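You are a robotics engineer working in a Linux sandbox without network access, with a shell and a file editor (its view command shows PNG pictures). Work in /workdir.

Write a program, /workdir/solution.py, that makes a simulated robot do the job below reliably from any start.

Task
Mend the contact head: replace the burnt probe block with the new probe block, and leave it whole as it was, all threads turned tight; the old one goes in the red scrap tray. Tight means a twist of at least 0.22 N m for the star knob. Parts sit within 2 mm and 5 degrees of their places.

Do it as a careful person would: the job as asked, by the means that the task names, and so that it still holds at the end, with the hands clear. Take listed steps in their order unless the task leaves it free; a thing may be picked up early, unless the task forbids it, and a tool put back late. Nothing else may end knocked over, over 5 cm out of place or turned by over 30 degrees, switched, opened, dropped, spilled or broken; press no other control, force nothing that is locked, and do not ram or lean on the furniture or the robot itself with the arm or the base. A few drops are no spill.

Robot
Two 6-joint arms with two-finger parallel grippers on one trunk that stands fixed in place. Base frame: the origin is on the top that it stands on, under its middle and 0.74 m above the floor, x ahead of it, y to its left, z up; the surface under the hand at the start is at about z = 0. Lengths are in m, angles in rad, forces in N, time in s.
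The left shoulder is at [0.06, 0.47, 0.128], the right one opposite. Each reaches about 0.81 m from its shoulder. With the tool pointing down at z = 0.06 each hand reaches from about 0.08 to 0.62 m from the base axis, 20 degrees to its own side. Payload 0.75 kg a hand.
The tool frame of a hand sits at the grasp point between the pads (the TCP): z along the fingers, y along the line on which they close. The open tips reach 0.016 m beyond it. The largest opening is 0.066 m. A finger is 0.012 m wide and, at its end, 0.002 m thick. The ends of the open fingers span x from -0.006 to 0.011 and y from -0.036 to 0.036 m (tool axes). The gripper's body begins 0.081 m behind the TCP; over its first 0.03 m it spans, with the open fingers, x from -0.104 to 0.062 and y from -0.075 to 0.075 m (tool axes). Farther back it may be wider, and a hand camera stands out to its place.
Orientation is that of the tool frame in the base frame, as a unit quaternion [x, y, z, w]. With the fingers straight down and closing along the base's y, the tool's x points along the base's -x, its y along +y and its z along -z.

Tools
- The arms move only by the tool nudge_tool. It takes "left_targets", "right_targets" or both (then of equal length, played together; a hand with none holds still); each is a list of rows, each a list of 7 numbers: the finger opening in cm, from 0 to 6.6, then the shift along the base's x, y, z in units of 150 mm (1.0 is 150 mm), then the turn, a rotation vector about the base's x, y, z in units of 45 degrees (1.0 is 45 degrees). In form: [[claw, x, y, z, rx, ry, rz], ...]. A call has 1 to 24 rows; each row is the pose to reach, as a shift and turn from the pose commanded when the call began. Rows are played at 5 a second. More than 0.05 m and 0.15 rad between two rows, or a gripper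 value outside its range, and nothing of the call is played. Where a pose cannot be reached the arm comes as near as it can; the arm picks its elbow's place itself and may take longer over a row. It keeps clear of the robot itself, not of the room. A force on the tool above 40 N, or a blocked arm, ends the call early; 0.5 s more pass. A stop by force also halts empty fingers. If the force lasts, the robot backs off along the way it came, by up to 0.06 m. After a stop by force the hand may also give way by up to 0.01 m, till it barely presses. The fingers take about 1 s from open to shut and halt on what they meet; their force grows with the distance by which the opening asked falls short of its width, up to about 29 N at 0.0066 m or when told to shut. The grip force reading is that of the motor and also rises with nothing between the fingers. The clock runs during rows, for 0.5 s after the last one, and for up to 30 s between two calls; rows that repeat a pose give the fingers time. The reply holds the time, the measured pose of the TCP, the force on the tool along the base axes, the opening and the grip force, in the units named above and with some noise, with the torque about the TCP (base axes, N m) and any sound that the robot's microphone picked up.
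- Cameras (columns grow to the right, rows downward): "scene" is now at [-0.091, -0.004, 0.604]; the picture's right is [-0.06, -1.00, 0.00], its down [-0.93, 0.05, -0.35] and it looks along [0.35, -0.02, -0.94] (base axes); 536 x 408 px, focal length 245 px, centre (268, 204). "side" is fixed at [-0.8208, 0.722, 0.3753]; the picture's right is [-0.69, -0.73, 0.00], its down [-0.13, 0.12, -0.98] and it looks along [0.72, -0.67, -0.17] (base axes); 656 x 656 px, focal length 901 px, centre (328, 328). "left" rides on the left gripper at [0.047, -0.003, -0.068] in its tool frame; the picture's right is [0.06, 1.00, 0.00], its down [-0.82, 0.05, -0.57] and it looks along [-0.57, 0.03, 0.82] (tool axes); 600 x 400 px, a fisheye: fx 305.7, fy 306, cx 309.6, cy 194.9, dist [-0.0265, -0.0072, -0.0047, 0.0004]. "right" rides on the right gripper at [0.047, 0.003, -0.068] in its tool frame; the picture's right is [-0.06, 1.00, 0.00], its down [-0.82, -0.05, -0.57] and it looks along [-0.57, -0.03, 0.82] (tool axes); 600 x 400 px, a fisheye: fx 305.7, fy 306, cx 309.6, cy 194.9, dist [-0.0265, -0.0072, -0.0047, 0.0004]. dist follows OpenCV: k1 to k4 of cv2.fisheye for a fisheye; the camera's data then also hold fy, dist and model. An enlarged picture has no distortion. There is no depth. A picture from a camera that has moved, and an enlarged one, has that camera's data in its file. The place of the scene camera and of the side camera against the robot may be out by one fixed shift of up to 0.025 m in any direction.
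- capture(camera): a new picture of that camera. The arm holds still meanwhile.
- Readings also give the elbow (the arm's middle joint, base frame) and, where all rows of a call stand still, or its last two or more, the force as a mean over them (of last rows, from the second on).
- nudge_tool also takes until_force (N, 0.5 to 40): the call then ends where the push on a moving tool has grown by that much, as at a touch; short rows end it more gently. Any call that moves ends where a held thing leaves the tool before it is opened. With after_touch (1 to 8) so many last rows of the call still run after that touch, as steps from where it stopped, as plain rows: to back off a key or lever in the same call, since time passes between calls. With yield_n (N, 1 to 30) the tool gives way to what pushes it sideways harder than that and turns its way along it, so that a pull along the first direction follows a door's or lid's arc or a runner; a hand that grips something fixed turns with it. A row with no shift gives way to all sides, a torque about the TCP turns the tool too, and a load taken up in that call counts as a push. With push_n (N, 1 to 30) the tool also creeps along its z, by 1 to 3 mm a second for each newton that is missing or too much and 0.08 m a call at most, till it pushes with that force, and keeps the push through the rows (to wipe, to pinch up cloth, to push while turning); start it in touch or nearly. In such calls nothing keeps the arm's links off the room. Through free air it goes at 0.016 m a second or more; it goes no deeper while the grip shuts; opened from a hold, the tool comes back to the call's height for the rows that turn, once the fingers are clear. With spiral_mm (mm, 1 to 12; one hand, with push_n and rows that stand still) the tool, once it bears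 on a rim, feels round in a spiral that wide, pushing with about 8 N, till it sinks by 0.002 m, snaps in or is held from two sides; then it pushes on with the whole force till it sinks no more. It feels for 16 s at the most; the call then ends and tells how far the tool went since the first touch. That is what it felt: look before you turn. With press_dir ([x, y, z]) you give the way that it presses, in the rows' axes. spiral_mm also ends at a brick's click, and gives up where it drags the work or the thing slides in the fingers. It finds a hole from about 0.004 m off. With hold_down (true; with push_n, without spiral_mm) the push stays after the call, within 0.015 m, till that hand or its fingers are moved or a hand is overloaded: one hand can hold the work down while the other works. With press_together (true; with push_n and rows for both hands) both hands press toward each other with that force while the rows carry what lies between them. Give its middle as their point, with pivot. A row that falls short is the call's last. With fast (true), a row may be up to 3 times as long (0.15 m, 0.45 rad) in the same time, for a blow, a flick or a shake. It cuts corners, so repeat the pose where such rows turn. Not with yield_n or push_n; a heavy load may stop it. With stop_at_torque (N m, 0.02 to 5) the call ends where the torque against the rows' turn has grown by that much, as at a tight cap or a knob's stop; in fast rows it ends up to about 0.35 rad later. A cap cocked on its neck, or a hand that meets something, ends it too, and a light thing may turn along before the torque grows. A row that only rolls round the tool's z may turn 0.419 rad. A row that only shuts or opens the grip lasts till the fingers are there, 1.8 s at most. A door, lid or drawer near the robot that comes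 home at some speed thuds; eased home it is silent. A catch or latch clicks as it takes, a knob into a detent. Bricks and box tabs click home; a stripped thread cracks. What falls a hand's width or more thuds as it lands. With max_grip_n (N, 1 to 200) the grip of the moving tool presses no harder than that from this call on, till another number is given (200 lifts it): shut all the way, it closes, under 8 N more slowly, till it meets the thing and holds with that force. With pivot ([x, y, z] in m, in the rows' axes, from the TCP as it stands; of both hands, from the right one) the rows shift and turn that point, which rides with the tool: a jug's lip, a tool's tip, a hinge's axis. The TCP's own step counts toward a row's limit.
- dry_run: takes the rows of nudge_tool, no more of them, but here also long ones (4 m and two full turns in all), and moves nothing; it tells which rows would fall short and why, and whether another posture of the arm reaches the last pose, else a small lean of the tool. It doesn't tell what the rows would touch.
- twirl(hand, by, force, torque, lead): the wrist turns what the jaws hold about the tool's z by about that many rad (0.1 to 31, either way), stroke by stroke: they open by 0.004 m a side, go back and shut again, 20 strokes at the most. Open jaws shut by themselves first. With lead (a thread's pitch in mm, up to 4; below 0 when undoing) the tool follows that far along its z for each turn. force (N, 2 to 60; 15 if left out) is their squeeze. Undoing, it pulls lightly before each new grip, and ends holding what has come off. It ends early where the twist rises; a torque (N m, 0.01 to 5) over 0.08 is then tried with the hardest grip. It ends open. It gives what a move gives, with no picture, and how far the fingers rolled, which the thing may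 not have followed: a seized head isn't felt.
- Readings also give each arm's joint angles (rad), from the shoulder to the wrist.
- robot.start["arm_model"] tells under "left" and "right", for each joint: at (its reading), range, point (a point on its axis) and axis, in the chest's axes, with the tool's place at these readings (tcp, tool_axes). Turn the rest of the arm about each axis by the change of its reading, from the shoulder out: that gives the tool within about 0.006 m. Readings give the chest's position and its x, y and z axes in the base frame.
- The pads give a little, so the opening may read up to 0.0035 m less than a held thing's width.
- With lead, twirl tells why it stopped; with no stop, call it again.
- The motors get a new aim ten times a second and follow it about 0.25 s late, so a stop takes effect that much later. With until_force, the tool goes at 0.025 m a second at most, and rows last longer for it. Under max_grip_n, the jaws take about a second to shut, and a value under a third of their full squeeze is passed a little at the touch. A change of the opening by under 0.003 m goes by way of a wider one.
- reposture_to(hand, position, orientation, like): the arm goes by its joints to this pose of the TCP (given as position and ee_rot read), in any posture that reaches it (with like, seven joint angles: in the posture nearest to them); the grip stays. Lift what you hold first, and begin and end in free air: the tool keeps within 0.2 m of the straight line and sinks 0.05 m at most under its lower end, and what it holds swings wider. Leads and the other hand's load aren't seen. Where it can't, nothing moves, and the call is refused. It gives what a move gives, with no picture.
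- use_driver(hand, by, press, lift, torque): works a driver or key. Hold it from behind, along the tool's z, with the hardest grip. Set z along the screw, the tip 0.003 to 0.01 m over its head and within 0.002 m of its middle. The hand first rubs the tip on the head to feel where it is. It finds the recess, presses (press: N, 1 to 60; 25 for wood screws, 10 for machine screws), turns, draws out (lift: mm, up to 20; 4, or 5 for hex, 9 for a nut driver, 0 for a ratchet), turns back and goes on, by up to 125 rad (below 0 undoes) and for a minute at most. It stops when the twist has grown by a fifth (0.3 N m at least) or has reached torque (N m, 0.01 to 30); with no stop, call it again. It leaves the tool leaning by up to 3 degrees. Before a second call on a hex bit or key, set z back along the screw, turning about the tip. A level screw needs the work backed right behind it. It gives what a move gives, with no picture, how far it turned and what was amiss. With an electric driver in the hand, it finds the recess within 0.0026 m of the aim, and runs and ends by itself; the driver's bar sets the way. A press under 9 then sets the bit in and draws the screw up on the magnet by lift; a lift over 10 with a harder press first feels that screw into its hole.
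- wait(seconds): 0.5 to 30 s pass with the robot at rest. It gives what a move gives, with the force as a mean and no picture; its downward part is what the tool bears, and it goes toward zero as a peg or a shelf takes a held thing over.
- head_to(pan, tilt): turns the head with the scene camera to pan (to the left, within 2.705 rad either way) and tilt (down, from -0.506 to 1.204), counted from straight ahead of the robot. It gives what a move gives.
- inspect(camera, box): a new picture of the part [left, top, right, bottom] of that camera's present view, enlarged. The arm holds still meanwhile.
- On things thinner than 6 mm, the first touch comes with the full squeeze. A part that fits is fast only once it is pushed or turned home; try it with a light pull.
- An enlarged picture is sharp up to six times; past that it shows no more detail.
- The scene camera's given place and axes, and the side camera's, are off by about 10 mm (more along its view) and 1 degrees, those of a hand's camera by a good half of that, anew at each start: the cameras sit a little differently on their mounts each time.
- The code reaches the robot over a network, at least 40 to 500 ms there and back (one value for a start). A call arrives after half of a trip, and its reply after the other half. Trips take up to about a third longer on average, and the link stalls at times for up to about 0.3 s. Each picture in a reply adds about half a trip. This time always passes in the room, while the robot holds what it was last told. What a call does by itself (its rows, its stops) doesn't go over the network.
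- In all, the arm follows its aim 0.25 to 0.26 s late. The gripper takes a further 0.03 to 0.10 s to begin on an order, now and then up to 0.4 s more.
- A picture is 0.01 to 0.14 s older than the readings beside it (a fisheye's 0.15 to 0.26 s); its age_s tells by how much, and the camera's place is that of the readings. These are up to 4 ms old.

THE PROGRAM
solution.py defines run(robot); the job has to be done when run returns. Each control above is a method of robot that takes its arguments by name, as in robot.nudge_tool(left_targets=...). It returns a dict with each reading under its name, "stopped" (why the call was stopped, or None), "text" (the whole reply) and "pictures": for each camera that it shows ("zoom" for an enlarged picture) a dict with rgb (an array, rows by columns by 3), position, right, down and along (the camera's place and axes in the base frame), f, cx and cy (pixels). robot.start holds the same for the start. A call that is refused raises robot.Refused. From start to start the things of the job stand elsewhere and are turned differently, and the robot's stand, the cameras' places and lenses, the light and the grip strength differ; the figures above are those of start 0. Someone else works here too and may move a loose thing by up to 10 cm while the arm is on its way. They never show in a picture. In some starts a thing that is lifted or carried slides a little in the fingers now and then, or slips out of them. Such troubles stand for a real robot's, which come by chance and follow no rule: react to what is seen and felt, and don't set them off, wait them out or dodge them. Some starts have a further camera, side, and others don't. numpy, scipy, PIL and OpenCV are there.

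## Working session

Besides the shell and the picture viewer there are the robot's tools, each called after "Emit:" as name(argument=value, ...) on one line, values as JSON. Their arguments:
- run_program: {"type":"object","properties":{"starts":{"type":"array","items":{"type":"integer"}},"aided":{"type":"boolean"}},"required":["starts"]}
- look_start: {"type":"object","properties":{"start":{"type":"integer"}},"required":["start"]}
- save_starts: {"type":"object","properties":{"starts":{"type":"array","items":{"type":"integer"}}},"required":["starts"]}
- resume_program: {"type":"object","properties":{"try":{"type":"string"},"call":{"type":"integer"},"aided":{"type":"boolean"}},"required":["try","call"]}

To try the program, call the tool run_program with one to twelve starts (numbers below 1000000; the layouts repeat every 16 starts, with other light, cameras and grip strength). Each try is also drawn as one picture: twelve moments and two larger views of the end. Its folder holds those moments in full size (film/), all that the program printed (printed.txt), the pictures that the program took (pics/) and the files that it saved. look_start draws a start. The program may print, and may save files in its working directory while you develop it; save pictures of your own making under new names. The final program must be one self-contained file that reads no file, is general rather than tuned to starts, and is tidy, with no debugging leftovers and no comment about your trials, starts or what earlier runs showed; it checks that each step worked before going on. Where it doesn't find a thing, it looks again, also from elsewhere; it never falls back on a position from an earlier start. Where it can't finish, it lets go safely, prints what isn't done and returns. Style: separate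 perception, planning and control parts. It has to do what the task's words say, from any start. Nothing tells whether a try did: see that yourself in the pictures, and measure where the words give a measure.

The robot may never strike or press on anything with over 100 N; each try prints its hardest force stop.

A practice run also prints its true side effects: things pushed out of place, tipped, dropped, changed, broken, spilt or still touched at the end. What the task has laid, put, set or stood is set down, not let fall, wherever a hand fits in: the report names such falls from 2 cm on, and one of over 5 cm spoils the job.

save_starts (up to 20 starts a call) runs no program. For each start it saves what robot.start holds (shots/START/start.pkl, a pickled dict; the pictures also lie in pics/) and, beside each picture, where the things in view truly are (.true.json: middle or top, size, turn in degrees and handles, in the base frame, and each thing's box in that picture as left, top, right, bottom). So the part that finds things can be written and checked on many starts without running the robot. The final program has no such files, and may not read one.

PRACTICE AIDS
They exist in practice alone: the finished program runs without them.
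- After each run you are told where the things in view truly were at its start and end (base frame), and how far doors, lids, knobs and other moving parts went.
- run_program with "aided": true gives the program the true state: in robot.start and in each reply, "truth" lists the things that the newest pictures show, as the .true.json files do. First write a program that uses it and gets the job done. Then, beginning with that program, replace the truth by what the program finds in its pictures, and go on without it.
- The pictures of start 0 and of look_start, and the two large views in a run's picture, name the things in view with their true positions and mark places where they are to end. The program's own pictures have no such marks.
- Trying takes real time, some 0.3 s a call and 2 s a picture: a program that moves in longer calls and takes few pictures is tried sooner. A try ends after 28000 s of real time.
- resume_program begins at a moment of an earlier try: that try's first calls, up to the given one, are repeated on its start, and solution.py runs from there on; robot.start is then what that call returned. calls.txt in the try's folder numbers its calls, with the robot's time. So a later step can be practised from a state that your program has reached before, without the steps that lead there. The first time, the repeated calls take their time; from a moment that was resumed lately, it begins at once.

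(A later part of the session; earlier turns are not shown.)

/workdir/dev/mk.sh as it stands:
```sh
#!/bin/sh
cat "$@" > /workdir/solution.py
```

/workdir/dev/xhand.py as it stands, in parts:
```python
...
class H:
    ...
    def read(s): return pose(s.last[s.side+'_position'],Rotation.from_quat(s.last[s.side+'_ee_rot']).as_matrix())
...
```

```bash
cd /workdir && cat src/d_fit.py src/e_search.py src/f_find.py
```

```text
# ======================================================================================
# Perception: fitting shapes to a picture
# ======================================================================================

class Picture:
    """A picture without distortion. `pose` is where the readings put its camera."""

    def __init__(self, data):
        self.rgb = np.asarray(data['rgb'])
        self.smooth = cv2.GaussianBlur(self.rgb.astype(np.float32), (0, 0), 0.7)
        self.focal = float(data['f'])
        self.centre = np.array([data['cx'], data['cy']], float) - 0.5
        axes = np.array([data['right'], data['down'], data['along']], float).T
        self.pose = pose(data['position'], Rotation.from_matrix(axes).as_matrix())

    def project(self, points):
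        points = np.asarray(points, float)
        return self.focal * points[..., :2] / np.maximum(points[..., 2:], 1e-3) + self.centre

    def rays(self, pixels):
        flat = (np.asarray(pixels, float) - self.centre) / self.focal
        return np.concatenate([flat, np.ones_like(flat[..., :1])], axis=-1)

    def holds(self, pixels, margin=2):
        size = np.array(self.rgb.shape[1::-1])
        return np.all((pixels >= margin) & (pixels <= size - 1 - margin), axis=-1)

    def colours(self, pixels):
        """The colours at a two-dimensional array of pixels."""
        return cv2.remap(self.smooth, pixels.astype(np.float32), None, cv2.INTER_LINEAR,
                         borderMode=cv2.BORDER_REPLICATE)


def cast_into(scene, rays):
    """Depth and stuff along camera rays; `scene` lists (body, pose in the camera's frame)."""
    nearness, stuff = np.zeros(len(rays)), np.full(len(rays), BENCH)
    units = rays / np.linalg.norm(rays, axis=1, keepdims=True)
    for body, placed in scene:
        middle, back = apply(placed, body.middle), inverse(placed)
        some = np.flatnonzero(middle @ middle - (units @ middle) ** 2 < body.radius ** 2)
        if len(some):
            body_nearness, body_stuff = body.cast(back[:3, 3], rays[some] @ back[:3, :3].T)
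            first = body_nearness > nearness[some]
            nearness[some[first]], stuff[some[first]] = body_nearness[first], body_stuff[first]
    return np.divide(1, nearness, out=np.full(len(rays), np.inf), where=nearness > 0), stuff


def tones(colours):
    """Brightness and two hues on a log scale: their steps don't depend on the light."""
    red, green, blue = np.moveaxis(np.log(np.asarray(colours, np.float32) + 12), -1, 0)
    return np.stack([0.2 * (red + green + blue), 1.3 * (red - green),
                     0.75 * (red + green) - 1.5 * blue], axis=-1)


STUFF_TONES = tones(list(COLOURS.values()))
# In shade, or seen at a slant, a stuff loses some of its own colour and takes on the bench's.
SHADED_TONES = tones([own * np.array(list(COLOURS.values())) + tint * np.array(COLOURS['bench'])
                      for own, tint in ((1, 0), (0.57, 0.07), (0.25, 0.13), (0.35, 0.25))])


class Outline:
    """The visible points of some bodies at which one stuff borders on another, none twice.

    `members` lists (body, pose in the group's frame), `placed` is the group's pose in
    the camera's frame and `others` lists what else is in view.
    """

    def __init__(self, picture, members, placed, others=()):
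        self.picture = picture
        eye = inverse(placed)[:3, 3]
        points, directions = [], []
        for body, inner in members:
            sight = body.points - apply(inverse(inner), eye)
            keep = ((sight * body.left).sum(1) > 0) != ((sight * body.right).sum(1) > 0)
            points.append(apply(inner, body.points[keep]))
            directions.append(body.directions[keep] @ inner[:3, :3].T)
        points, directions = np.vstack(points), np.vstack(directions)
        seen = apply(placed, points)
        pixels = picture.project(seen)
        along = picture.project(apply(placed, points + 0.1 * MM * directions)) - pixels
        length = np.linalg.norm(along, axis=1)
        keep = picture.holds(pixels) & (seen[:, 2] > 0.02)
        keep &= length > 0.025 * MM * picture.focal / np.maximum(seen[:, 2], 0.02)
        points, seen, pixels = points[keep], seen[keep], pixels[keep]
        normals = along[keep] @ [[0, 1], [-1, 0]] / length[keep, None]

        scene = [(body, placed @ inner) for body, inner in members] + list(others)
        sides = np.vstack([pixels + k * normals for k in (-2, 2, 0)])
        depth, stuff = (a.reshape(3, -1) for a in cast_into(scene, picture.rays(sides)))
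        contrast = STUFF_TONES[stuff[1]] - STUFF_TONES[stuff[0]]
        strength = np.linalg.norm(contrast, axis=1)
        keep = (depth[2] > seen[:, 2] - 0.8 * MM) & (strength > 0.3) & (stuff != HIDDEN).all(0)
        cells = pixels[keep] // 2 @ [1, 10000]
        keep = np.flatnonzero(keep)[np.sort(np.unique(cells, return_index=True)[1])]
        self.points, self.normals = points[keep], normals[keep]
        self.stuffs = stuff[:2, keep].T
        self.contrast, self.strength = contrast[keep] / strength[keep, None], strength[keep]

    def pixels(self, placed):
        return self.picture.project(apply(placed, self.points))

    def slopes(self, placed):
        """How far each point moves across its edge, in pixels, for a step of the pose."""
        seen = apply(placed, self.points)
        flat = (self.normals * seen[:, :2]).sum(1) / seen[:, 2]
        across = np.c_[self.normals, -flat] * (self.picture.focal / seen[:, 2:])
        across = across @ placed[:3, :3]
        return np.c_[across, np.cross(self.points, across)]

    def profiles(self, placed, reach):
        """Across each point, within `reach` pixels: the colours, and how like its edge they are."""
        offsets = np.arange(-reach - 3, reach + 4)
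        line = self.pixels(placed)[:, None] + offsets[None, :, None] * self.normals[:, None]
        along = (self.normals @ [[0, 1], [-1, 0]])[:, None]
        colours = sum(self.picture.colours(line + k * along) for k in (-1, 0, 1)) / 3
        tone = tones(colours)
        change = (tone[:, 4:] + tone[:, 3:-1] - tone[:, 1:-3] - tone[:, :-4]) / 2
        size = (change * self.contrast[:, None]).sum(2)
        agreement = np.clip(size / (np.linalg.norm(change, axis=2) + 1e-6), 0, 1)
        likeness = np.maximum(size, 0) * agreement / np.minimum(self.strength, 0.8)[:, None]
        return colours, likeness[:, 1:-1] * self.picture.holds(line[:, 3:-3], 0)

    def find(self, placed, reach):
        """The offset in pixels from each point to its edge in the picture, and a weight."""
        colours, likeness = self.profiles(placed, reach)
        rows = np.arange(len(likeness))
        nearness = 1 - 0.5 * (np.arange(-reach, reach + 1) / (reach + 1)) ** 2
        best = (likeness * nearness).argmax(1)
        window = colours[rows[:, None], best[:, None] + np.arange(7)]
        jump = window[:, 5:].mean(1) - window[:, :2].mean(1)
        rise = np.maximum((np.diff(window, axis=1) * jump[:, None]).sum(2), 0) ** 2 + 1e-9
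        offset = best - reach + (rise * (np.arange(6) - 2.5)).sum(1) / rise.sum(1)
        return offset, np.clip((likeness[rows, best] - 0.08) / 0.3, 0, 1)


class Fit:
    """A fitted pose in the camera's frame, with the share and count of points that agree."""

    def __init__(self, placed, share=0.0, count=0, information=None):
        self.placed, self.share, self.count = placed, share, count
        self.information = np.zeros((6, 6)) if information is None else information

    @property
    def merit(self):
        return self.share ** 3 * self.count

    def good(self, share=0.55, count=25):
        return self.share >= share and self.count >= count


def spread(*deviations):
    """The covariance of a step from its six deviations, in millimetres and degrees."""
    return np.diag((np.array(deviations, float) * np.repeat([MM, DEG], 3)) ** 2)


def fit_shape(picture, members, guess, doubt, others=(), reaches=(12, 8, 5, 3, 3), start=None):
    """Moves a group of bodies onto the picture's edges.

    `doubt` is the covariance of a step from `guess`; the fit begins at `start`.
    """
    placed = guess if start is None else start
    prior = np.linalg.inv(doubt)
    for reach in reaches:
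        outline = Outline(picture, members, placed, others)
        if len(outline.points) < 12:
            return Fit(placed)
        offset, trust = outline.find(placed, reach)
        slopes, pull = outline.slopes(placed), step_between(placed, guess)
        step = np.zeros(6)
        for width in reach * np.geomspace(1.5, 0.4, 6):
            weight = trust * np.maximum(1 - ((offset - slopes @ step) / width) ** 2, 0) ** 2
            weight = weight / (0.7 * reach) ** 2
            information = slopes.T @ (slopes * weight[:, None])
            step = np.linalg.solve(information + prior, slopes.T @ (weight * offset) + prior @ pull)
        placed = stepped(placed, step)
    slack = np.clip(0.35 * MM * picture.focal / apply(placed, outline.points)[:, 2], 1.5, 2.5)
    agree = (np.abs(offset - slopes @ step) < slack) & (trust > 0.2)
    return Fit(placed, agree.mean(), int(agree.sum()), information)


def search_shape(picture, members, guesses, shifts, blur, others=(), keep=3):
    """The best of all guesses, each moved by all shifts (vectors in the camera's frame).

    Edges count up to about `blur` (metres) from where they belong. Gives (score, pose)
    pairs, at most one for each guess and neighbourhood, the best first.
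    """
    distance = max(np.mean([guess[2, 3] for guess in guesses]), 0.05)
    reach = max(blur * picture.focal / distance, 1.5)
    tone = cv2.GaussianBlur(tones(picture.smooth), (0, 0), reach / 2)
    size = np.array(tone.shape[1::-1])
    found = []
    for guess in guesses:
        outline = Outline(picture, members, guess, others)
        if len(outline.points) < 12:
            continue
        some = slice(None, None, max(1, len(outline.points) // 110))
        pixels = picture.project(apply(guess, outline.points[some])[None] + shifts[:, None])
        before, after = (np.clip(pixels + k * reach * outline.normals[some] + 0.5, 0, size - 1)
                         .astype(int) for k in (-1, 1))
        change = tone[after[..., 1], after[..., 0]] - tone[before[..., 1], before[..., 0]]
        amount = np.maximum((change * outline.contrast[some]).sum(2), 0)
        agreement = amount / (np.linalg.norm(change, axis=2) + 1e-6)
        likeness = np.minimum(amount / outline.strength[some], 1) * agreement ** 2
        scores = (likeness * picture.holds(pixels, 0)).mean(1)
        for _ in range(keep):
            best = scores.argmax()
            found.append((scores[best], pose(shifts[best]) @ guess))
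            scores[np.linalg.norm(shifts - shifts[best], axis=1) < 3 * blur] = 0
    return sorted(found, key=lambda pair: -pair[0])[:keep]


def best_fit(picture, members, starts, doubt, others=(), guess=None):
    """The best of the fits from several starts, held to `guess` or else to each start."""
    fits = [fit_shape(picture, members, start if guess is None else guess, doubt, others,
                      start=start) for start in starts]
    return max(fits, key=lambda fit: fit.merit, default=Fit(np.eye(4)))


def locate(picture, thing, guess, doubt, others=()):
    """Fits a thing near `guess`; where that fails, searches as far as `doubt` allows."""
    looks = thing.looks if inverse(guess)[2, 3] > thing.size[2] else [thing]
    fits = [fit_shape(picture, alone(look), guess, doubt, others) for look in looks]
    if not max(fits, key=lambda fit: fit.merit).good(0.75):
        variances, axes = np.linalg.eigh(doubt[:3, :3])
        reaches = np.clip(3 * np.sqrt(variances[1:]), 6 * MM, 60 * MM)
        blur = max(reaches.max() / 14, 1.5 * MM)
        shifts = grid(guess[:3, :3] @ axes[:, 1:], reaches, blur)
        variances, axes = np.linalg.eigh(doubt[3:, 3:])
        count = int(min(2.5 * np.sqrt(variances[2]), 30 * DEG) / (5 * DEG))
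        guesses = [turned_about(guess, thing.middle, axes[:, 2] * k * 5 * DEG)
                   for k in range(-count, count + 1)]
        for look in looks:
            found = search_shape(picture, alone(look), guesses, shifts, blur, others)
            fits.append(best_fit(picture, alone(look), [start for _, start in found], doubt,
                                 others, guess))
    return max(fits, key=lambda fit: fit.merit)


def colour_match(picture, thing, placed, others):
    """In what share of the thing's patch the picture has its colours and not the backdrop's.

    Gives 0 if too little of the thing would be in view.
    """
    corners = picture.project(apply(placed, thing.corners))
    pixels = np.stack(np.meshgrid(*np.linspace(corners.min(0), corners.max(0), 24).T), axis=-1)
    tone, pixels = tones(picture.colours(pixels)).reshape(-1, 3), pixels.reshape(-1, 2)
    depth, stuff = cast_into([(thing, placed)], picture.rays(pixels))
    other_depth, other_stuff = cast_into(others, picture.rays(pixels))
    other = np.linalg.norm(tone - STUFF_TONES[other_stuff], axis=1)
    misses = np.linalg.norm(tone - SHADED_TONES[:, :, None], axis=3).min(0)
    own = misses[stuff, np.arange(len(tone))]
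    right = (own < other) & (own <= misses[thing.stuffs].min(0))
    shown = (depth < other_depth) & picture.holds(pixels)
    return right[shown].mean() if shown.sum() > 0.2 * np.isfinite(depth).sum() else 0.0


def convinces(picture, thing, fit, others, count=25):
    """Whether both the edges and the colours bear a fit out."""
    return (fit.good(count=count)
            and fit.share + colour_match(picture, thing, fit.placed, others) > 1.5)


def shows_countersinks(picture, placed):
    """Whether the bar's face in view has rings round its holes, as only its underside has."""
    rings = [[(x, y, 12) for hole in BAR_HOLES for x, y in disc(0, hole, radius, 24)]
             for radius in (5.2, 6.1, 7.0)]
    tone = tones(picture.colours(picture.project(apply(placed, np.array(rings) * MM))))
    at_rim, beyond = np.median(np.linalg.norm(np.diff(tone, axis=0), axis=2), axis=1)
    return at_rim - beyond > 0.08


# ======================================================================================
# Perception: finding things whose place isn't known
# ======================================================================================

BENCH_CELL = 3 * MM
BENCH_CELLS = np.stack(np.meshgrid(np.arange(-0.12, 0.52, BENCH_CELL),
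                                   np.arange(-0.66, 0.66, BENCH_CELL), [0.015]), -1)[:, :, 0]


def bench_tones(picture, camera, points):
    """The tones at a two-dimensional array of points, as if the light were the usual one.

    Also gives which of the points are in the picture.
    """
    seen = apply(inverse(camera), points)
    pixels = picture.project(seen)
    inside = picture.holds(pixels) & (seen[..., 2] > 0.02)
    tone = tones(picture.colours(np.clip(pixels, -10, 5000)))
    teal = inside & (tone[..., 1] < -0.2)
    if teal.sum() > 30:
        tone = tone + STUFF_TONES[BENCH] - np.median(tone[teal], axis=0)
    return tone, inside


def bench_area(tone, inside):
    """Which cells lie within the convex outline of all that has the bench's hue."""
    alike = inside & (np.linalg.norm((tone - STUFF_TONES[BENCH])[..., 1:], axis=2) < 0.2)
    cells = cv2.findNonZero(cv2.erode(np.uint8(alike), np.ones((3, 3))))
    area = np.zeros(inside.shape, np.uint8)
    return area if cells is None else cv2.fillConvexPoly(area, cv2.convexHull(cells), 1)


def likely_spots(picture, camera, thing, others, count):
    """Places on the bench with a patch of the thing's colour and size, the likeliest first."""
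    tone, inside = bench_tones(picture, camera, BENCH_CELLS)
    wanted = STUFF_TONES[thing.stuff]
    leeway = max(0.16, 0.25 * norm(wanted[1:]))
    like = np.exp(-0.5 * (((tone - wanted) / [0.35, leeway, leeway]) ** 2).sum(2))
    like = np.float32(like * bench_area(tone, inside))
    covers = [(body, place) for body, place in others
              if body.stuff in (thing.stuff, LEAFLET.stuff, HIDDEN)]
    some = like > 0.05
    like[some] *= np.isinf(cast_into(covers, apply(inverse(camera), BENCH_CELLS[some]))[0])
    size = 0.8 * np.sqrt(np.prod(thing.size[:2])) / BENCH_CELL
    score = cv2.GaussianBlur(like, (0, 0), 0.35 * size) - 1.2 * cv2.GaussianBlur(like, (0, 0), size)
    peaks = (score >= cv2.dilate(score, np.ones((int(size) | 1,) * 2))) & (score > 0.05)
    return list(BENCH_CELLS[peaks][np.argsort(-score[peaks])][:count])


def resting(thing, middle, yaw, side=np.eye(3)):
    """The thing lying on the bench, rolled by `side`, with its middle over a point."""
    place = pose(rotation=turn([0, 0, yaw]) @ side)
    place[:2, 3] = np.asarray(middle)[:2] - apply(place, thing.middle)[:2]
    place[2, 3] = -apply(place, thing.corners)[:, 2].min()
    return place


def recognise(picture, camera, members, places, reach, blur, doubt, others):
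    """Searches round the given poses in the base frame, and gives the best fit."""
    back = inverse(camera)
    found = search_shape(picture, members, [back @ place for place in places],
                         grid(back, (reach, reach), blur), blur, others, keep=6)
    starts = [start for _, start in found]
    thing = members[0][0]
    if starts and thing.period > np.pi and thing is not LEAFLET:
        starts.append(turned_about(starts[0], thing.middle, (0, 0, np.pi)))
    fit = best_fit(picture, members, starts, doubt, others)
    if fit.good(0.3) and not fit.good(0.85):
        starts = [pose(shift) @ fit.placed for shift in grid(back, (1.5 * blur,) * 2, 1.5 * blur)]
        fit = best_fit(picture, members, starts, doubt, others)
    return fit


def find_head(picture, spot):
    """The assembled head near a spot, by a camera whose own pose is only roughly known."""
    members = alone(HEAD) + [(part, part.seat) for part in (BURNT, BAR, KNOB)]
    places = [resting(HEAD, spot, yaw * DEG) for yaw in range(0, 360, 10)]
    return recognise(picture, picture.pose, members, places, 80 * MM, 5 * MM,
                     spread(20, 20, 20, 1, 1, 10), ())


def find_leaflet(picture):
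    places = [upright((0.36, 0, 0), yaw * DEG) for yaw in range(-36, 37, 6)]
    return recognise(picture, picture.pose, alone(LEAFLET), places, 0.3, 12 * MM,
                     spread(20, 20, 15, 1, 1, 6), ())


def floors_behind(camera, spot, radius, others):
    """The heights of what a thing in the direction of a spot may rest on."""
    points = spot + grid(np.eye(3), (radius, radius), radius / 3)
    depth = np.minimum(cast_into(others, apply(inverse(camera), points))[0], 10)
    heights = np.maximum(camera[2, 3] + depth * (points[:, 2] - camera[2, 3]), 0)
    heights, floors = heights[heights < 0.08], []
    while len(heights) and len(floors) < 3:
        alike = np.abs(heights - heights[:, None]) < 8 * MM
        most = alike[alike.sum(1).argmax()]
        floors.append(np.median(heights[most]))
        heights = heights[~most]
    return floors or [0.0]


def find_loose(picture, camera, thing, spot, others):
    """A loose thing in the direction of a spot, on whatever is there and any side up."""
    eye, sight = camera[:3, 3], spot - camera[:3, 3]
    floors = [0.0] if thing is TRAY else floors_behind(camera, spot, 0.5 * thing.radius, others)

    def hypothesis(up, yaw, floor):
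        place = raised(resting(thing, (0, 0), yaw, turn(turn_onto(up, UP))), floor)
        height = apply(place, thing.middle)[2]
        return pose((eye + sight * (height - eye[2]) / sight[2]) * [1, 1, 0]) @ place

    def attempts(look, ups, tilt):
        attitudes = [(up, yaw * DEG) for up in ups for yaw in range(0, 360, 15)
                     if yaw * DEG < thing.period - 1e-6 or abs(up[2]) < 1]
        return [recognise(picture, camera, alone(look),
                          [hypothesis(up, yaw, floor) for up, yaw in attitudes],
                          0.35 * thing.radius + 6 * MM, 0.06 * thing.radius,
                          spread(10, 10, 6, tilt, tilt, 15), others)
                for floor in floors if attitudes]

    def worth(fit):
        return fit.count and fit.merit * (0.2 + colour_match(picture, thing, fit.placed, others))

    tumbled = [up for up in thing.ups if up[2] < 1]
    fits = [fit for look in thing.looks for fit in attempts(look, [UP], 8 if tumbled else 1)]
    fits += attempts(thing, [up for up in tumbled if np.abs(up).max() == 1], 15)
    if not max(fits, key=worth).good(0.9):
        fits += attempts(thing, [up for up in tumbled if np.abs(up).max() < 1], 15)
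    return max(fits, key=worth)
```

```bash
cd /workdir && dev/mk.sh src/*.py && awk 'length>100{print FILENAME": "FNR": "length}' solution.py; python3 -m pyflakes solution.py 2>&1 | head; python3 -m pycodestyle --max-line-length=100 solution.py 2>&1 | head; python3 - <<'E'
import ast,re,collections
s=open('/workdir/solution.py').read(); t=ast.parse(s)
words=collections.Counter(re.findall(r'[A-Za-z_]\w*',s))
names=set()
for n in ast.walk(t):
    if isinstance(n,(ast.FunctionDef,ast.ClassDef)): names.add(n.name)
    if isinstance(n,ast.Name) and isinstance(n.ctx,ast.Store): names.add(n.id)
    if isinstance(n,ast.Attribute) and isinstance(n.ctx,ast.Store): names.add(n.attr)
print('once:',[n for n in names if words[n]<2])
for f in ast.walk(t):
    if isinstance(f,ast.FunctionDef):
        used={n.id for n in ast.walk(f) if isinstance(n,ast.Name) and isinstance(n.ctx,ast.Load)}
        st={n.id for n in ast.walk(f) if isinstance(n,ast.Name) and isinstance(n.ctx,ast.Store)}|{a.arg for a in f.args.args}
        u=[x for x in st-used if x not in('_','self')]
        if u: print(f.name,u)
loads={n.attr for n in ast.walk(t) if isinstance(n,ast.Attribute) and isinstance(n.ctx,ast.Load)}
print([n.attr for n in ast.walk(t) if isinstance(n,ast.Attribute) and isinstance(n.ctx,ast.Store) and n.attr not in loads])
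E
grep -n "#" solution.py | grep -v "# ====" ; grep -nE "open\(|truth|pickle|import " solution.py
```

```text
python3.13: No module named pyflakes
python3.13: No module named pycodestyle
once: []
[]
24:# Geometry
133:# Shapes
413:# Perception: fitting shapes to a picture
467:# In shade, or seen at a slant, a stuff loses some of its own colour and takes on the bench's.
684:# Perception: finding things whose place isn't known
815:# Perception: what is where
1091:# Planning: grasps, free places and routes
1097:# `tool` is in the part's frame; `depth` is how far the fingers reach down past the part;
1098:# `cant` is the angle by which the pads stand askew to it, till they shut and tip it.
1322:# Control: moving an arm
1500:# Control: handling parts by sight
1762:    TIGHT = 0.38  # N m over the running friction: well above the 0.22 N m that are asked for
1857:# The job
10:from collections import namedtuple
11:from itertools import islice, product
13:import cv2
14:import numpy as np
15:from scipy.spatial import ConvexHull
16:from scipy.spatial.transform import Rotation
```

Emit:
run_program(starts=[100,101,102,103,104,105,106,107])

```text
start 100: the program ran to its end; ended at 860 s after 668 calls; force stops 0; side effects: none; picture: runs/033_start100/film.png
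truly, at the start (base frame, m): new probe block middle [0.154, -0.125, 0.017], turned 175.0 degrees; clamp bar middle [0.18, -0.027, 0.054], turned -90.0 degrees; star knob middle [0.18, -0.024, 0.073], turned -90.0 degrees; burnt probe block middle [0.18, 0.028, 0.051], turned -90.0 degrees; scrap tray top [0.175, 0.25, 0.004], turned -90.0 degrees; red scrap tray middle [0.175, 0.25, 0.018], turned -90.0 degrees; leaflet middle [0.501, -0.021, 0.133], turned -96.0 degrees
truly, at the end (base frame, m): new probe block middle [0.18, 0.028, 0.051], turned -90.0 degrees; clamp bar middle [0.18, -0.027, 0.054], turned -90.0 degrees; star knob middle [0.18, -0.024, 0.072], turned -35.0 degrees; burnt probe block middle [0.177, 0.251, 0.021], turned -88.0 degrees; scrap tray top [0.175, 0.25, 0.004], turned -90.0 degrees; red scrap tray middle [0.175, 0.25, 0.018], turned -90.0 degrees
the new probe block is not where it was
the star knob is tight at about 0.43 N m
the contact head is mended

start 101: the program ran to its end; ended at 712 s after 650 calls; force stops 0; side effects: none; picture: runs/033_start101/film.png
truly, at the start (base frame, m): new probe block middle [0.163, -0.257, 0.017], turned -5.0 degrees; clamp bar middle [0.18, -0.077, 0.054], turned -90.0 degrees; star knob middle [0.18, -0.074, 0.073], turned -90.0 degrees; burnt probe block middle [0.18, -0.022, 0.051], turned -90.0 degrees; scrap tray top [0.175, 0.2, 0.004], turned -90.0 degrees; leaflet middle [0.47, -0.019, 0.133], turned -94.0 degrees; red scrap tray middle [0.175, 0.2, 0.018], turned -90.0 degrees
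truly, at the end (base frame, m): new probe block middle [0.18, -0.022, 0.051], turned -90.0 degrees; clamp bar middle [0.18, -0.077, 0.054], turned -90.0 degrees; star knob middle [0.18, -0.074, 0.072], turned 174.0 degrees; burnt probe block middle [0.176, 0.199, 0.021], turned -90.0 degrees; scrap tray top [0.175, 0.2, 0.004], turned -90.0 degrees; red scrap tray middle [0.175, 0.2, 0.018], turned -90.0 degrees
the star knob is tight at about 0.44 N m
the contact head is mended

start 102: the program ran to its end; ended at 820 s after 624 calls; force stops 0; side effects: none; picture: runs/033_start102/film.png
truly, at the start (base frame, m): new probe block middle [0.304, -0.006, 0.017], turned -11.0 degrees; clamp bar middle [0.18, -0.077, 0.054], turned -90.0 degrees; star knob middle [0.18, -0.074, 0.073], turned -90.0 degrees; burnt probe block middle [0.18, -0.022, 0.051], turned -90.0 degrees; scrap tray top [0.175, 0.2, 0.004], turned -90.0 degrees; leaflet middle [0.484, -0.122, 0.133], turned -87.0 degrees; red scrap tray middle [0.175, 0.2, 0.018], turned -90.0 degrees
truly, at the end (base frame, m): new probe block middle [0.18, -0.022, 0.051], turned -90.0 degrees; clamp bar middle [0.18, -0.077, 0.054], turned -90.0 degrees; star knob middle [0.18, -0.074, 0.072], turned 113.0 degrees; burnt probe block middle [0.177, 0.197, 0.021], turned -89.0 degrees; scrap tray top [0.175, 0.2, 0.004], turned -90.0 degrees; red scrap tray middle [0.175, 0.2, 0.018], turned -90.0 degrees; leaflet middle [0.484, -0.122, 0.133], turned -87.0 degrees
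the star knob is tight at about 0.43 N m
the contact head is mended

start 103: the program ran to its end; ended at 829 s after 643 calls; force stops 0; side effects: none; picture: runs/033_start103/film.png
truly, at the start (base frame, m): new probe block middle [0.055, -0.232, 0.017], turned -66.0 degrees; clamp bar middle [0.18, -0.077, 0.054], turned -90.0 degrees; star knob middle [0.18, -0.074, 0.073], turned -90.0 degrees; burnt probe block middle [0.18, -0.022, 0.051], turned -90.0 degrees; scrap tray top [0.175, 0.2, 0.004], turned -90.0 degrees; leaflet middle [0.449, -0.127, 0.133], turned -77.0 degrees; red scrap tray middle [0.175, 0.2, 0.018], turned -90.0 degrees
truly, at the end (base frame, m): new probe block middle [0.18, -0.022, 0.051], turned -90.0 degrees; clamp bar middle [0.18, -0.077, 0.054], turned -90.0 degrees; star knob middle [0.18, -0.074, 0.072], turned 112.0 degrees; burnt probe block middle [0.175, 0.199, 0.021], turned -90.0 degrees; scrap tray top [0.175, 0.2, 0.004], turned -90.0 degrees; red scrap tray middle [0.175, 0.2, 0.018], turned -90.0 degrees; leaflet middle [0.449, -0.127, 0.133], turned -77.0 degrees
the star knob is tight at about 0.47 N m
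the contact head is mended

start 104: the program ran to its end; ended at 700 s after 691 calls; force stops 0; side effects: none; picture: runs/033_start104/film.png
truly, at the start (base frame, m): new probe block middle [0.103, -0.296, 0.017], turned -143.0 degrees; clamp bar middle [0.18, -0.077, 0.054], turned -90.0 degrees; star knob middle [0.18, -0.074, 0.073], turned -90.0 degrees; burnt probe block middle [0.18, -0.022, 0.051], turned -90.0 degrees; scrap tray top [0.175, 0.2, 0.004], turned -90.0 degrees; leaflet middle [0.475, -0.081, 0.133], turned -83.0 degrees; red scrap tray middle [0.175, 0.2, 0.018], turned -90.0 degrees
truly, at the end (base frame, m): new probe block middle [0.18, -0.022, 0.051], turned -90.0 degrees; clamp bar middle [0.18, -0.077, 0.054], turned -90.0 degrees; star knob middle [0.18, -0.074, 0.072], turned 173.0 degrees; burnt probe block middle [0.175, 0.205, 0.021], turned -89.0 degrees; scrap tray top [0.175, 0.2, 0.004], turned -90.0 degrees; red scrap tray middle [0.175, 0.2, 0.018], turned -90.0 degrees; leaflet middle [0.475, -0.081, 0.133], turned -83.0 degrees
the fingers did not shut well on the burnt probe block
the star knob is tight at about 0.42 N m
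the contact head is mended

start 105: the program ran to its end; ended at 867 s after 795 calls; force stops 0; side effects: none; picture: runs/033_start105/film.png
truly, at the start (base frame, m): new probe block middle [0.066, -0.182, 0.017], turned 173.0 degrees; clamp bar middle [0.18, -0.077, 0.054], turned -90.0 degrees; star knob middle [0.18, -0.074, 0.073], turned -90.0 degrees; burnt probe block middle [0.18, -0.022, 0.051], turned -90.0 degrees; scrap tray top [0.175, 0.2, 0.004], turned -90.0 degrees; leaflet middle [0.424, -0.177, 0.133], turned -96.0 degrees; red scrap tray middle [0.175, 0.2, 0.018], turned -90.0 degrees
truly, at the end (base frame, m): new probe block middle [0.18, -0.022, 0.051], turned -90.0 degrees; clamp bar middle [0.18, -0.077, 0.054], turned -90.0 degrees; star knob middle [0.18, -0.074, 0.072], turned 100.0 degrees; burnt probe block middle [0.18, 0.203, 0.021], turned -90.0 degrees; scrap tray top [0.175, 0.2, 0.004], turned -90.0 degrees; leaflet middle [0.424, -0.177, 0.133], turned -96.0 degrees; red scrap tray middle [0.175, 0.2, 0.018], turned -90.0 degrees
the new probe block is not where it was
the new probe block slipped out of the fingers
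the star knob is tight at about 0.41 N m
the contact head is mended

start 106: the program ran to its end; ended at 812 s after 622 calls; force stops 0; side effects: none; picture: runs/033_start106/film.png
truly, at the start (base frame, m): new probe block middle [0.25, -0.272, 0.017], turned 161.0 degrees; clamp bar middle [0.18, -0.077, 0.054], turned -90.0 degrees; star knob middle [0.18, -0.074, 0.073], turned -90.0 degrees; burnt probe block middle [0.18, -0.022, 0.051], turned -90.0 degrees; scrap tray top [0.175, 0.2, 0.004], turned -90.0 degrees; leaflet middle [0.416, 0.048, 0.133], turned -88.0 degrees; red scrap tray middle [0.175, 0.2, 0.018], turned -90.0 degrees
truly, at the end (base frame, m): new probe block middle [0.18, -0.022, 0.051], turned -90.0 degrees; clamp bar middle [0.18, -0.077, 0.054], turned -90.0 degrees; star knob middle [0.18, -0.074, 0.072], turned 114.0 degrees; burnt probe block middle [0.175, 0.198, 0.021], turned -90.0 degrees; scrap tray top [0.175, 0.2, 0.004], turned -90.0 degrees; red scrap tray middle [0.175, 0.2, 0.018], turned -90.0 degrees; leaflet middle [0.416, 0.048, 0.133], turned -88.0 degrees
the clamp bar is not where it was
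the star knob is tight at about 0.42 N m
the contact head is mended

start 107: the program ran to its end; ended at 762 s after 628 calls; force stops 0; side effects: none; picture: runs/033_start107/film.png
truly, at the start (base frame, m): new probe block middle [0.02, -0.306, 0.017], turned -29.0 degrees; clamp bar middle [0.13, -0.077, 0.054], turned -90.0 degrees; star knob middle [0.13, -0.074, 0.073], turned -90.0 degrees; burnt probe block middle [0.13, -0.022, 0.051], turned -90.0 degrees; scrap tray top [0.125, 0.2, 0.004], turned -90.0 degrees; leaflet middle [0.378, -0.157, 0.133], turned -99.0 degrees; red scrap tray middle [0.125, 0.2, 0.018], turned -90.0 degrees
truly, at the end (base frame, m): new probe block middle [0.13, -0.022, 0.051], turned -90.0 degrees; clamp bar middle [0.13, -0.077, 0.054], turned -90.0 degrees; star knob middle [0.13, -0.074, 0.072], turned 116.0 degrees; burnt probe block middle [0.125, 0.2, 0.021], turned -90.0 degrees; scrap tray top [0.125, 0.2, 0.004], turned -90.0 degrees; leaflet middle [0.378, -0.157, 0.133], turned -99.0 degrees; red scrap tray middle [0.125, 0.2, 0.018], turned -90.0 degrees
the star knob is tight at about 0.44 N m
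the contact head is mended
```

View /workdir/runs/033_start105/film.png

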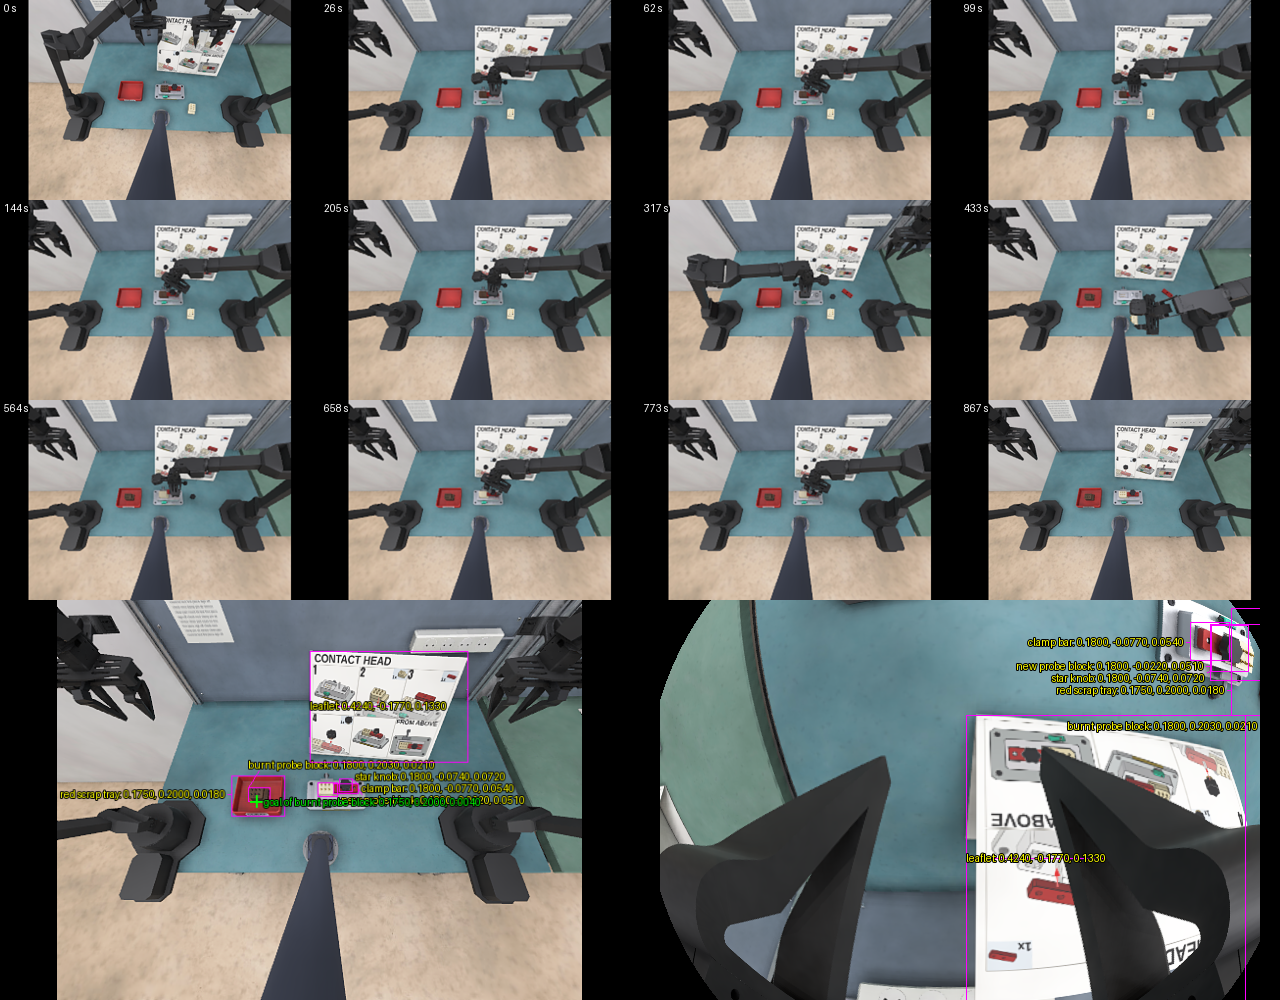

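```bash
cd /workdir; cp solution.py old/solution_033.py; ls runs/033_start104; awk '{print $1,$2,$4}' runs/033_start104/calls.txt | sed -n 225,300p | tr '\n' ';' | cut -c1-2500
```

```text
calls.txt
film
film.png
pics
printed.txt
solution.py
225 268.6 nudge_tool;226 268.6 inspect;227 269.2 dry_run;228 269.3 dry_run;229 270.1 nudge_tool;230 272.1 nudge_tool;231 272.8 nudge_tool;232 274.0 nudge_tool;233 274.0 inspect;234 274.8 nudge_tool;235 275.6 nudge_tool;236 276.4 nudge_tool;237 277.1 nudge_tool;238 277.9 nudge_tool;239 278.6 nudge_tool;240 279.4 nudge_tool;241 280.1 nudge_tool;242 280.9 nudge_tool;243 281.7 nudge_tool;244 282.4 nudge_tool;245 283.2 nudge_tool;246 284.4 nudge_tool;247 285.1 nudge_tool;248 285.9 nudge_tool;249 286.7 nudge_tool;250 287.4 nudge_tool;251 287.5 inspect;252 287.6 dry_run;253 288.4 nudge_tool;254 291.1 nudge_tool;255 291.9 nudge_tool;256 292.7 nudge_tool;257 293.4 nudge_tool;258 293.7 dry_run;259 297.8 nudge_tool;260 298.6 nudge_tool;261 298.6 inspect;262 299.0 inspect;263 300.1 dry_run;264 300.9 dry_run;265 301.7 nudge_tool;266 301.8 dry_run;267 302.9 nudge_tool;268 303.0 inspect;269 303.1 dry_run;270 304.1 nudge_tool;271 304.1 inspect;272 305.0 nudge_tool;273 305.8 nudge_tool;274 306.5 nudge_tool;275 307.3 nudge_tool;276 307.3 inspect;277 308.2 nudge_tool;278 309.0 nudge_tool;279 310.4 nudge_tool;280 311.2 nudge_tool;281 311.9 nudge_tool;282 312.9 nudge_tool;283 313.8 dry_run;284 314.7 dry_run;285 315.5 nudge_tool;286 315.5 dry_run;287 316.5 nudge_tool;288 316.6 inspect;289 316.7 dry_run;290 317.5 nudge_tool;291 318.2 nudge_tool;292 318.3 inspect;293 319.2 nudge_tool;294 319.9 nudge_tool;295 320.7 nudge_tool;296 321.4 nudge_tool;297 322.2 nudge_tool;298 323.0 nudge_tool;299 323.7 nudge_tool;300 323.8 inspect;
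```

```bash
cd /workdir && cat dev/pv.py; python3 dev/pv.py 033_start104:268 033_start104:271 033_start104:276 033_start104:288 033_start104:292 033_start104:300
```

```text
# pv.py run:call ... -> raw pictures
exec(open('/workdir/dev/common.py').read())
ims=[]
for spec in sys.argv[1:]:
    run,n=spec.split(':') if ':' in spec else (run,spec)
    im=cv2.imread(picmap(run)[int(n)]); s=520/im.shape[1]; im=cv2.resize(im,None,fx=s,fy=s); cv2.putText(im,spec,(5,20),0,0.6,(0,255,255),2); ims.append(im)
mont(ims,'/tmp/m.png',3,1)
```

View /tmp/m.png

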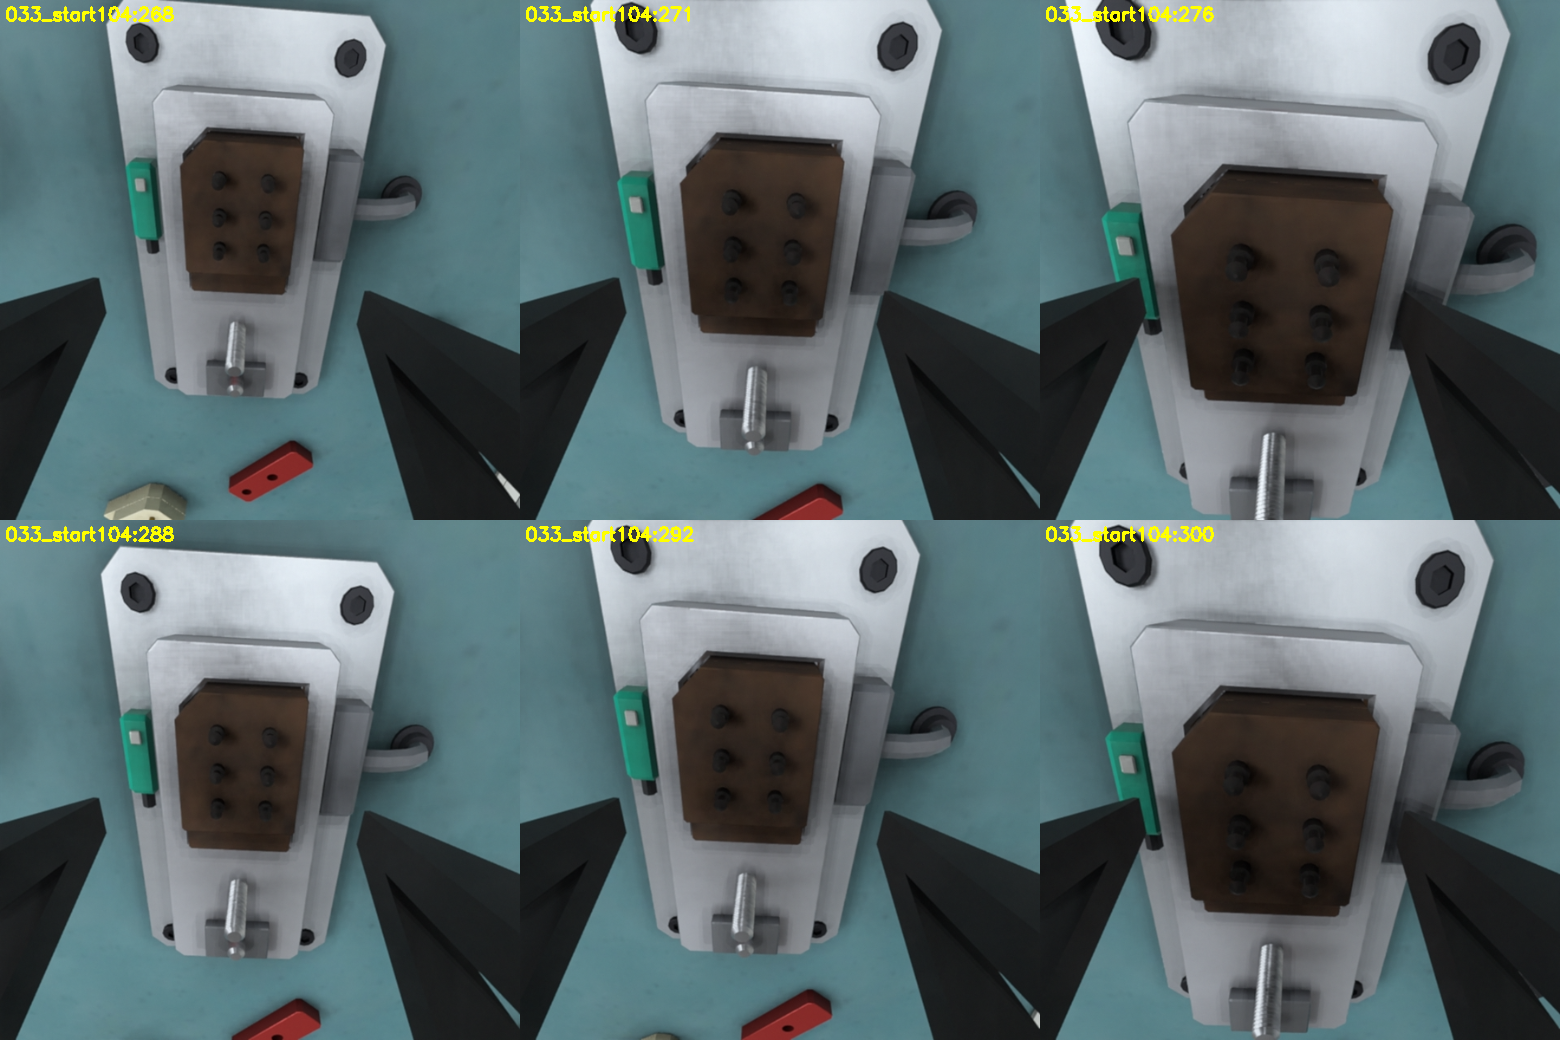

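```bash
cd /workdir; dev/mk.sh src/*.py dev/dbg.py
```

```text
(no output)
```

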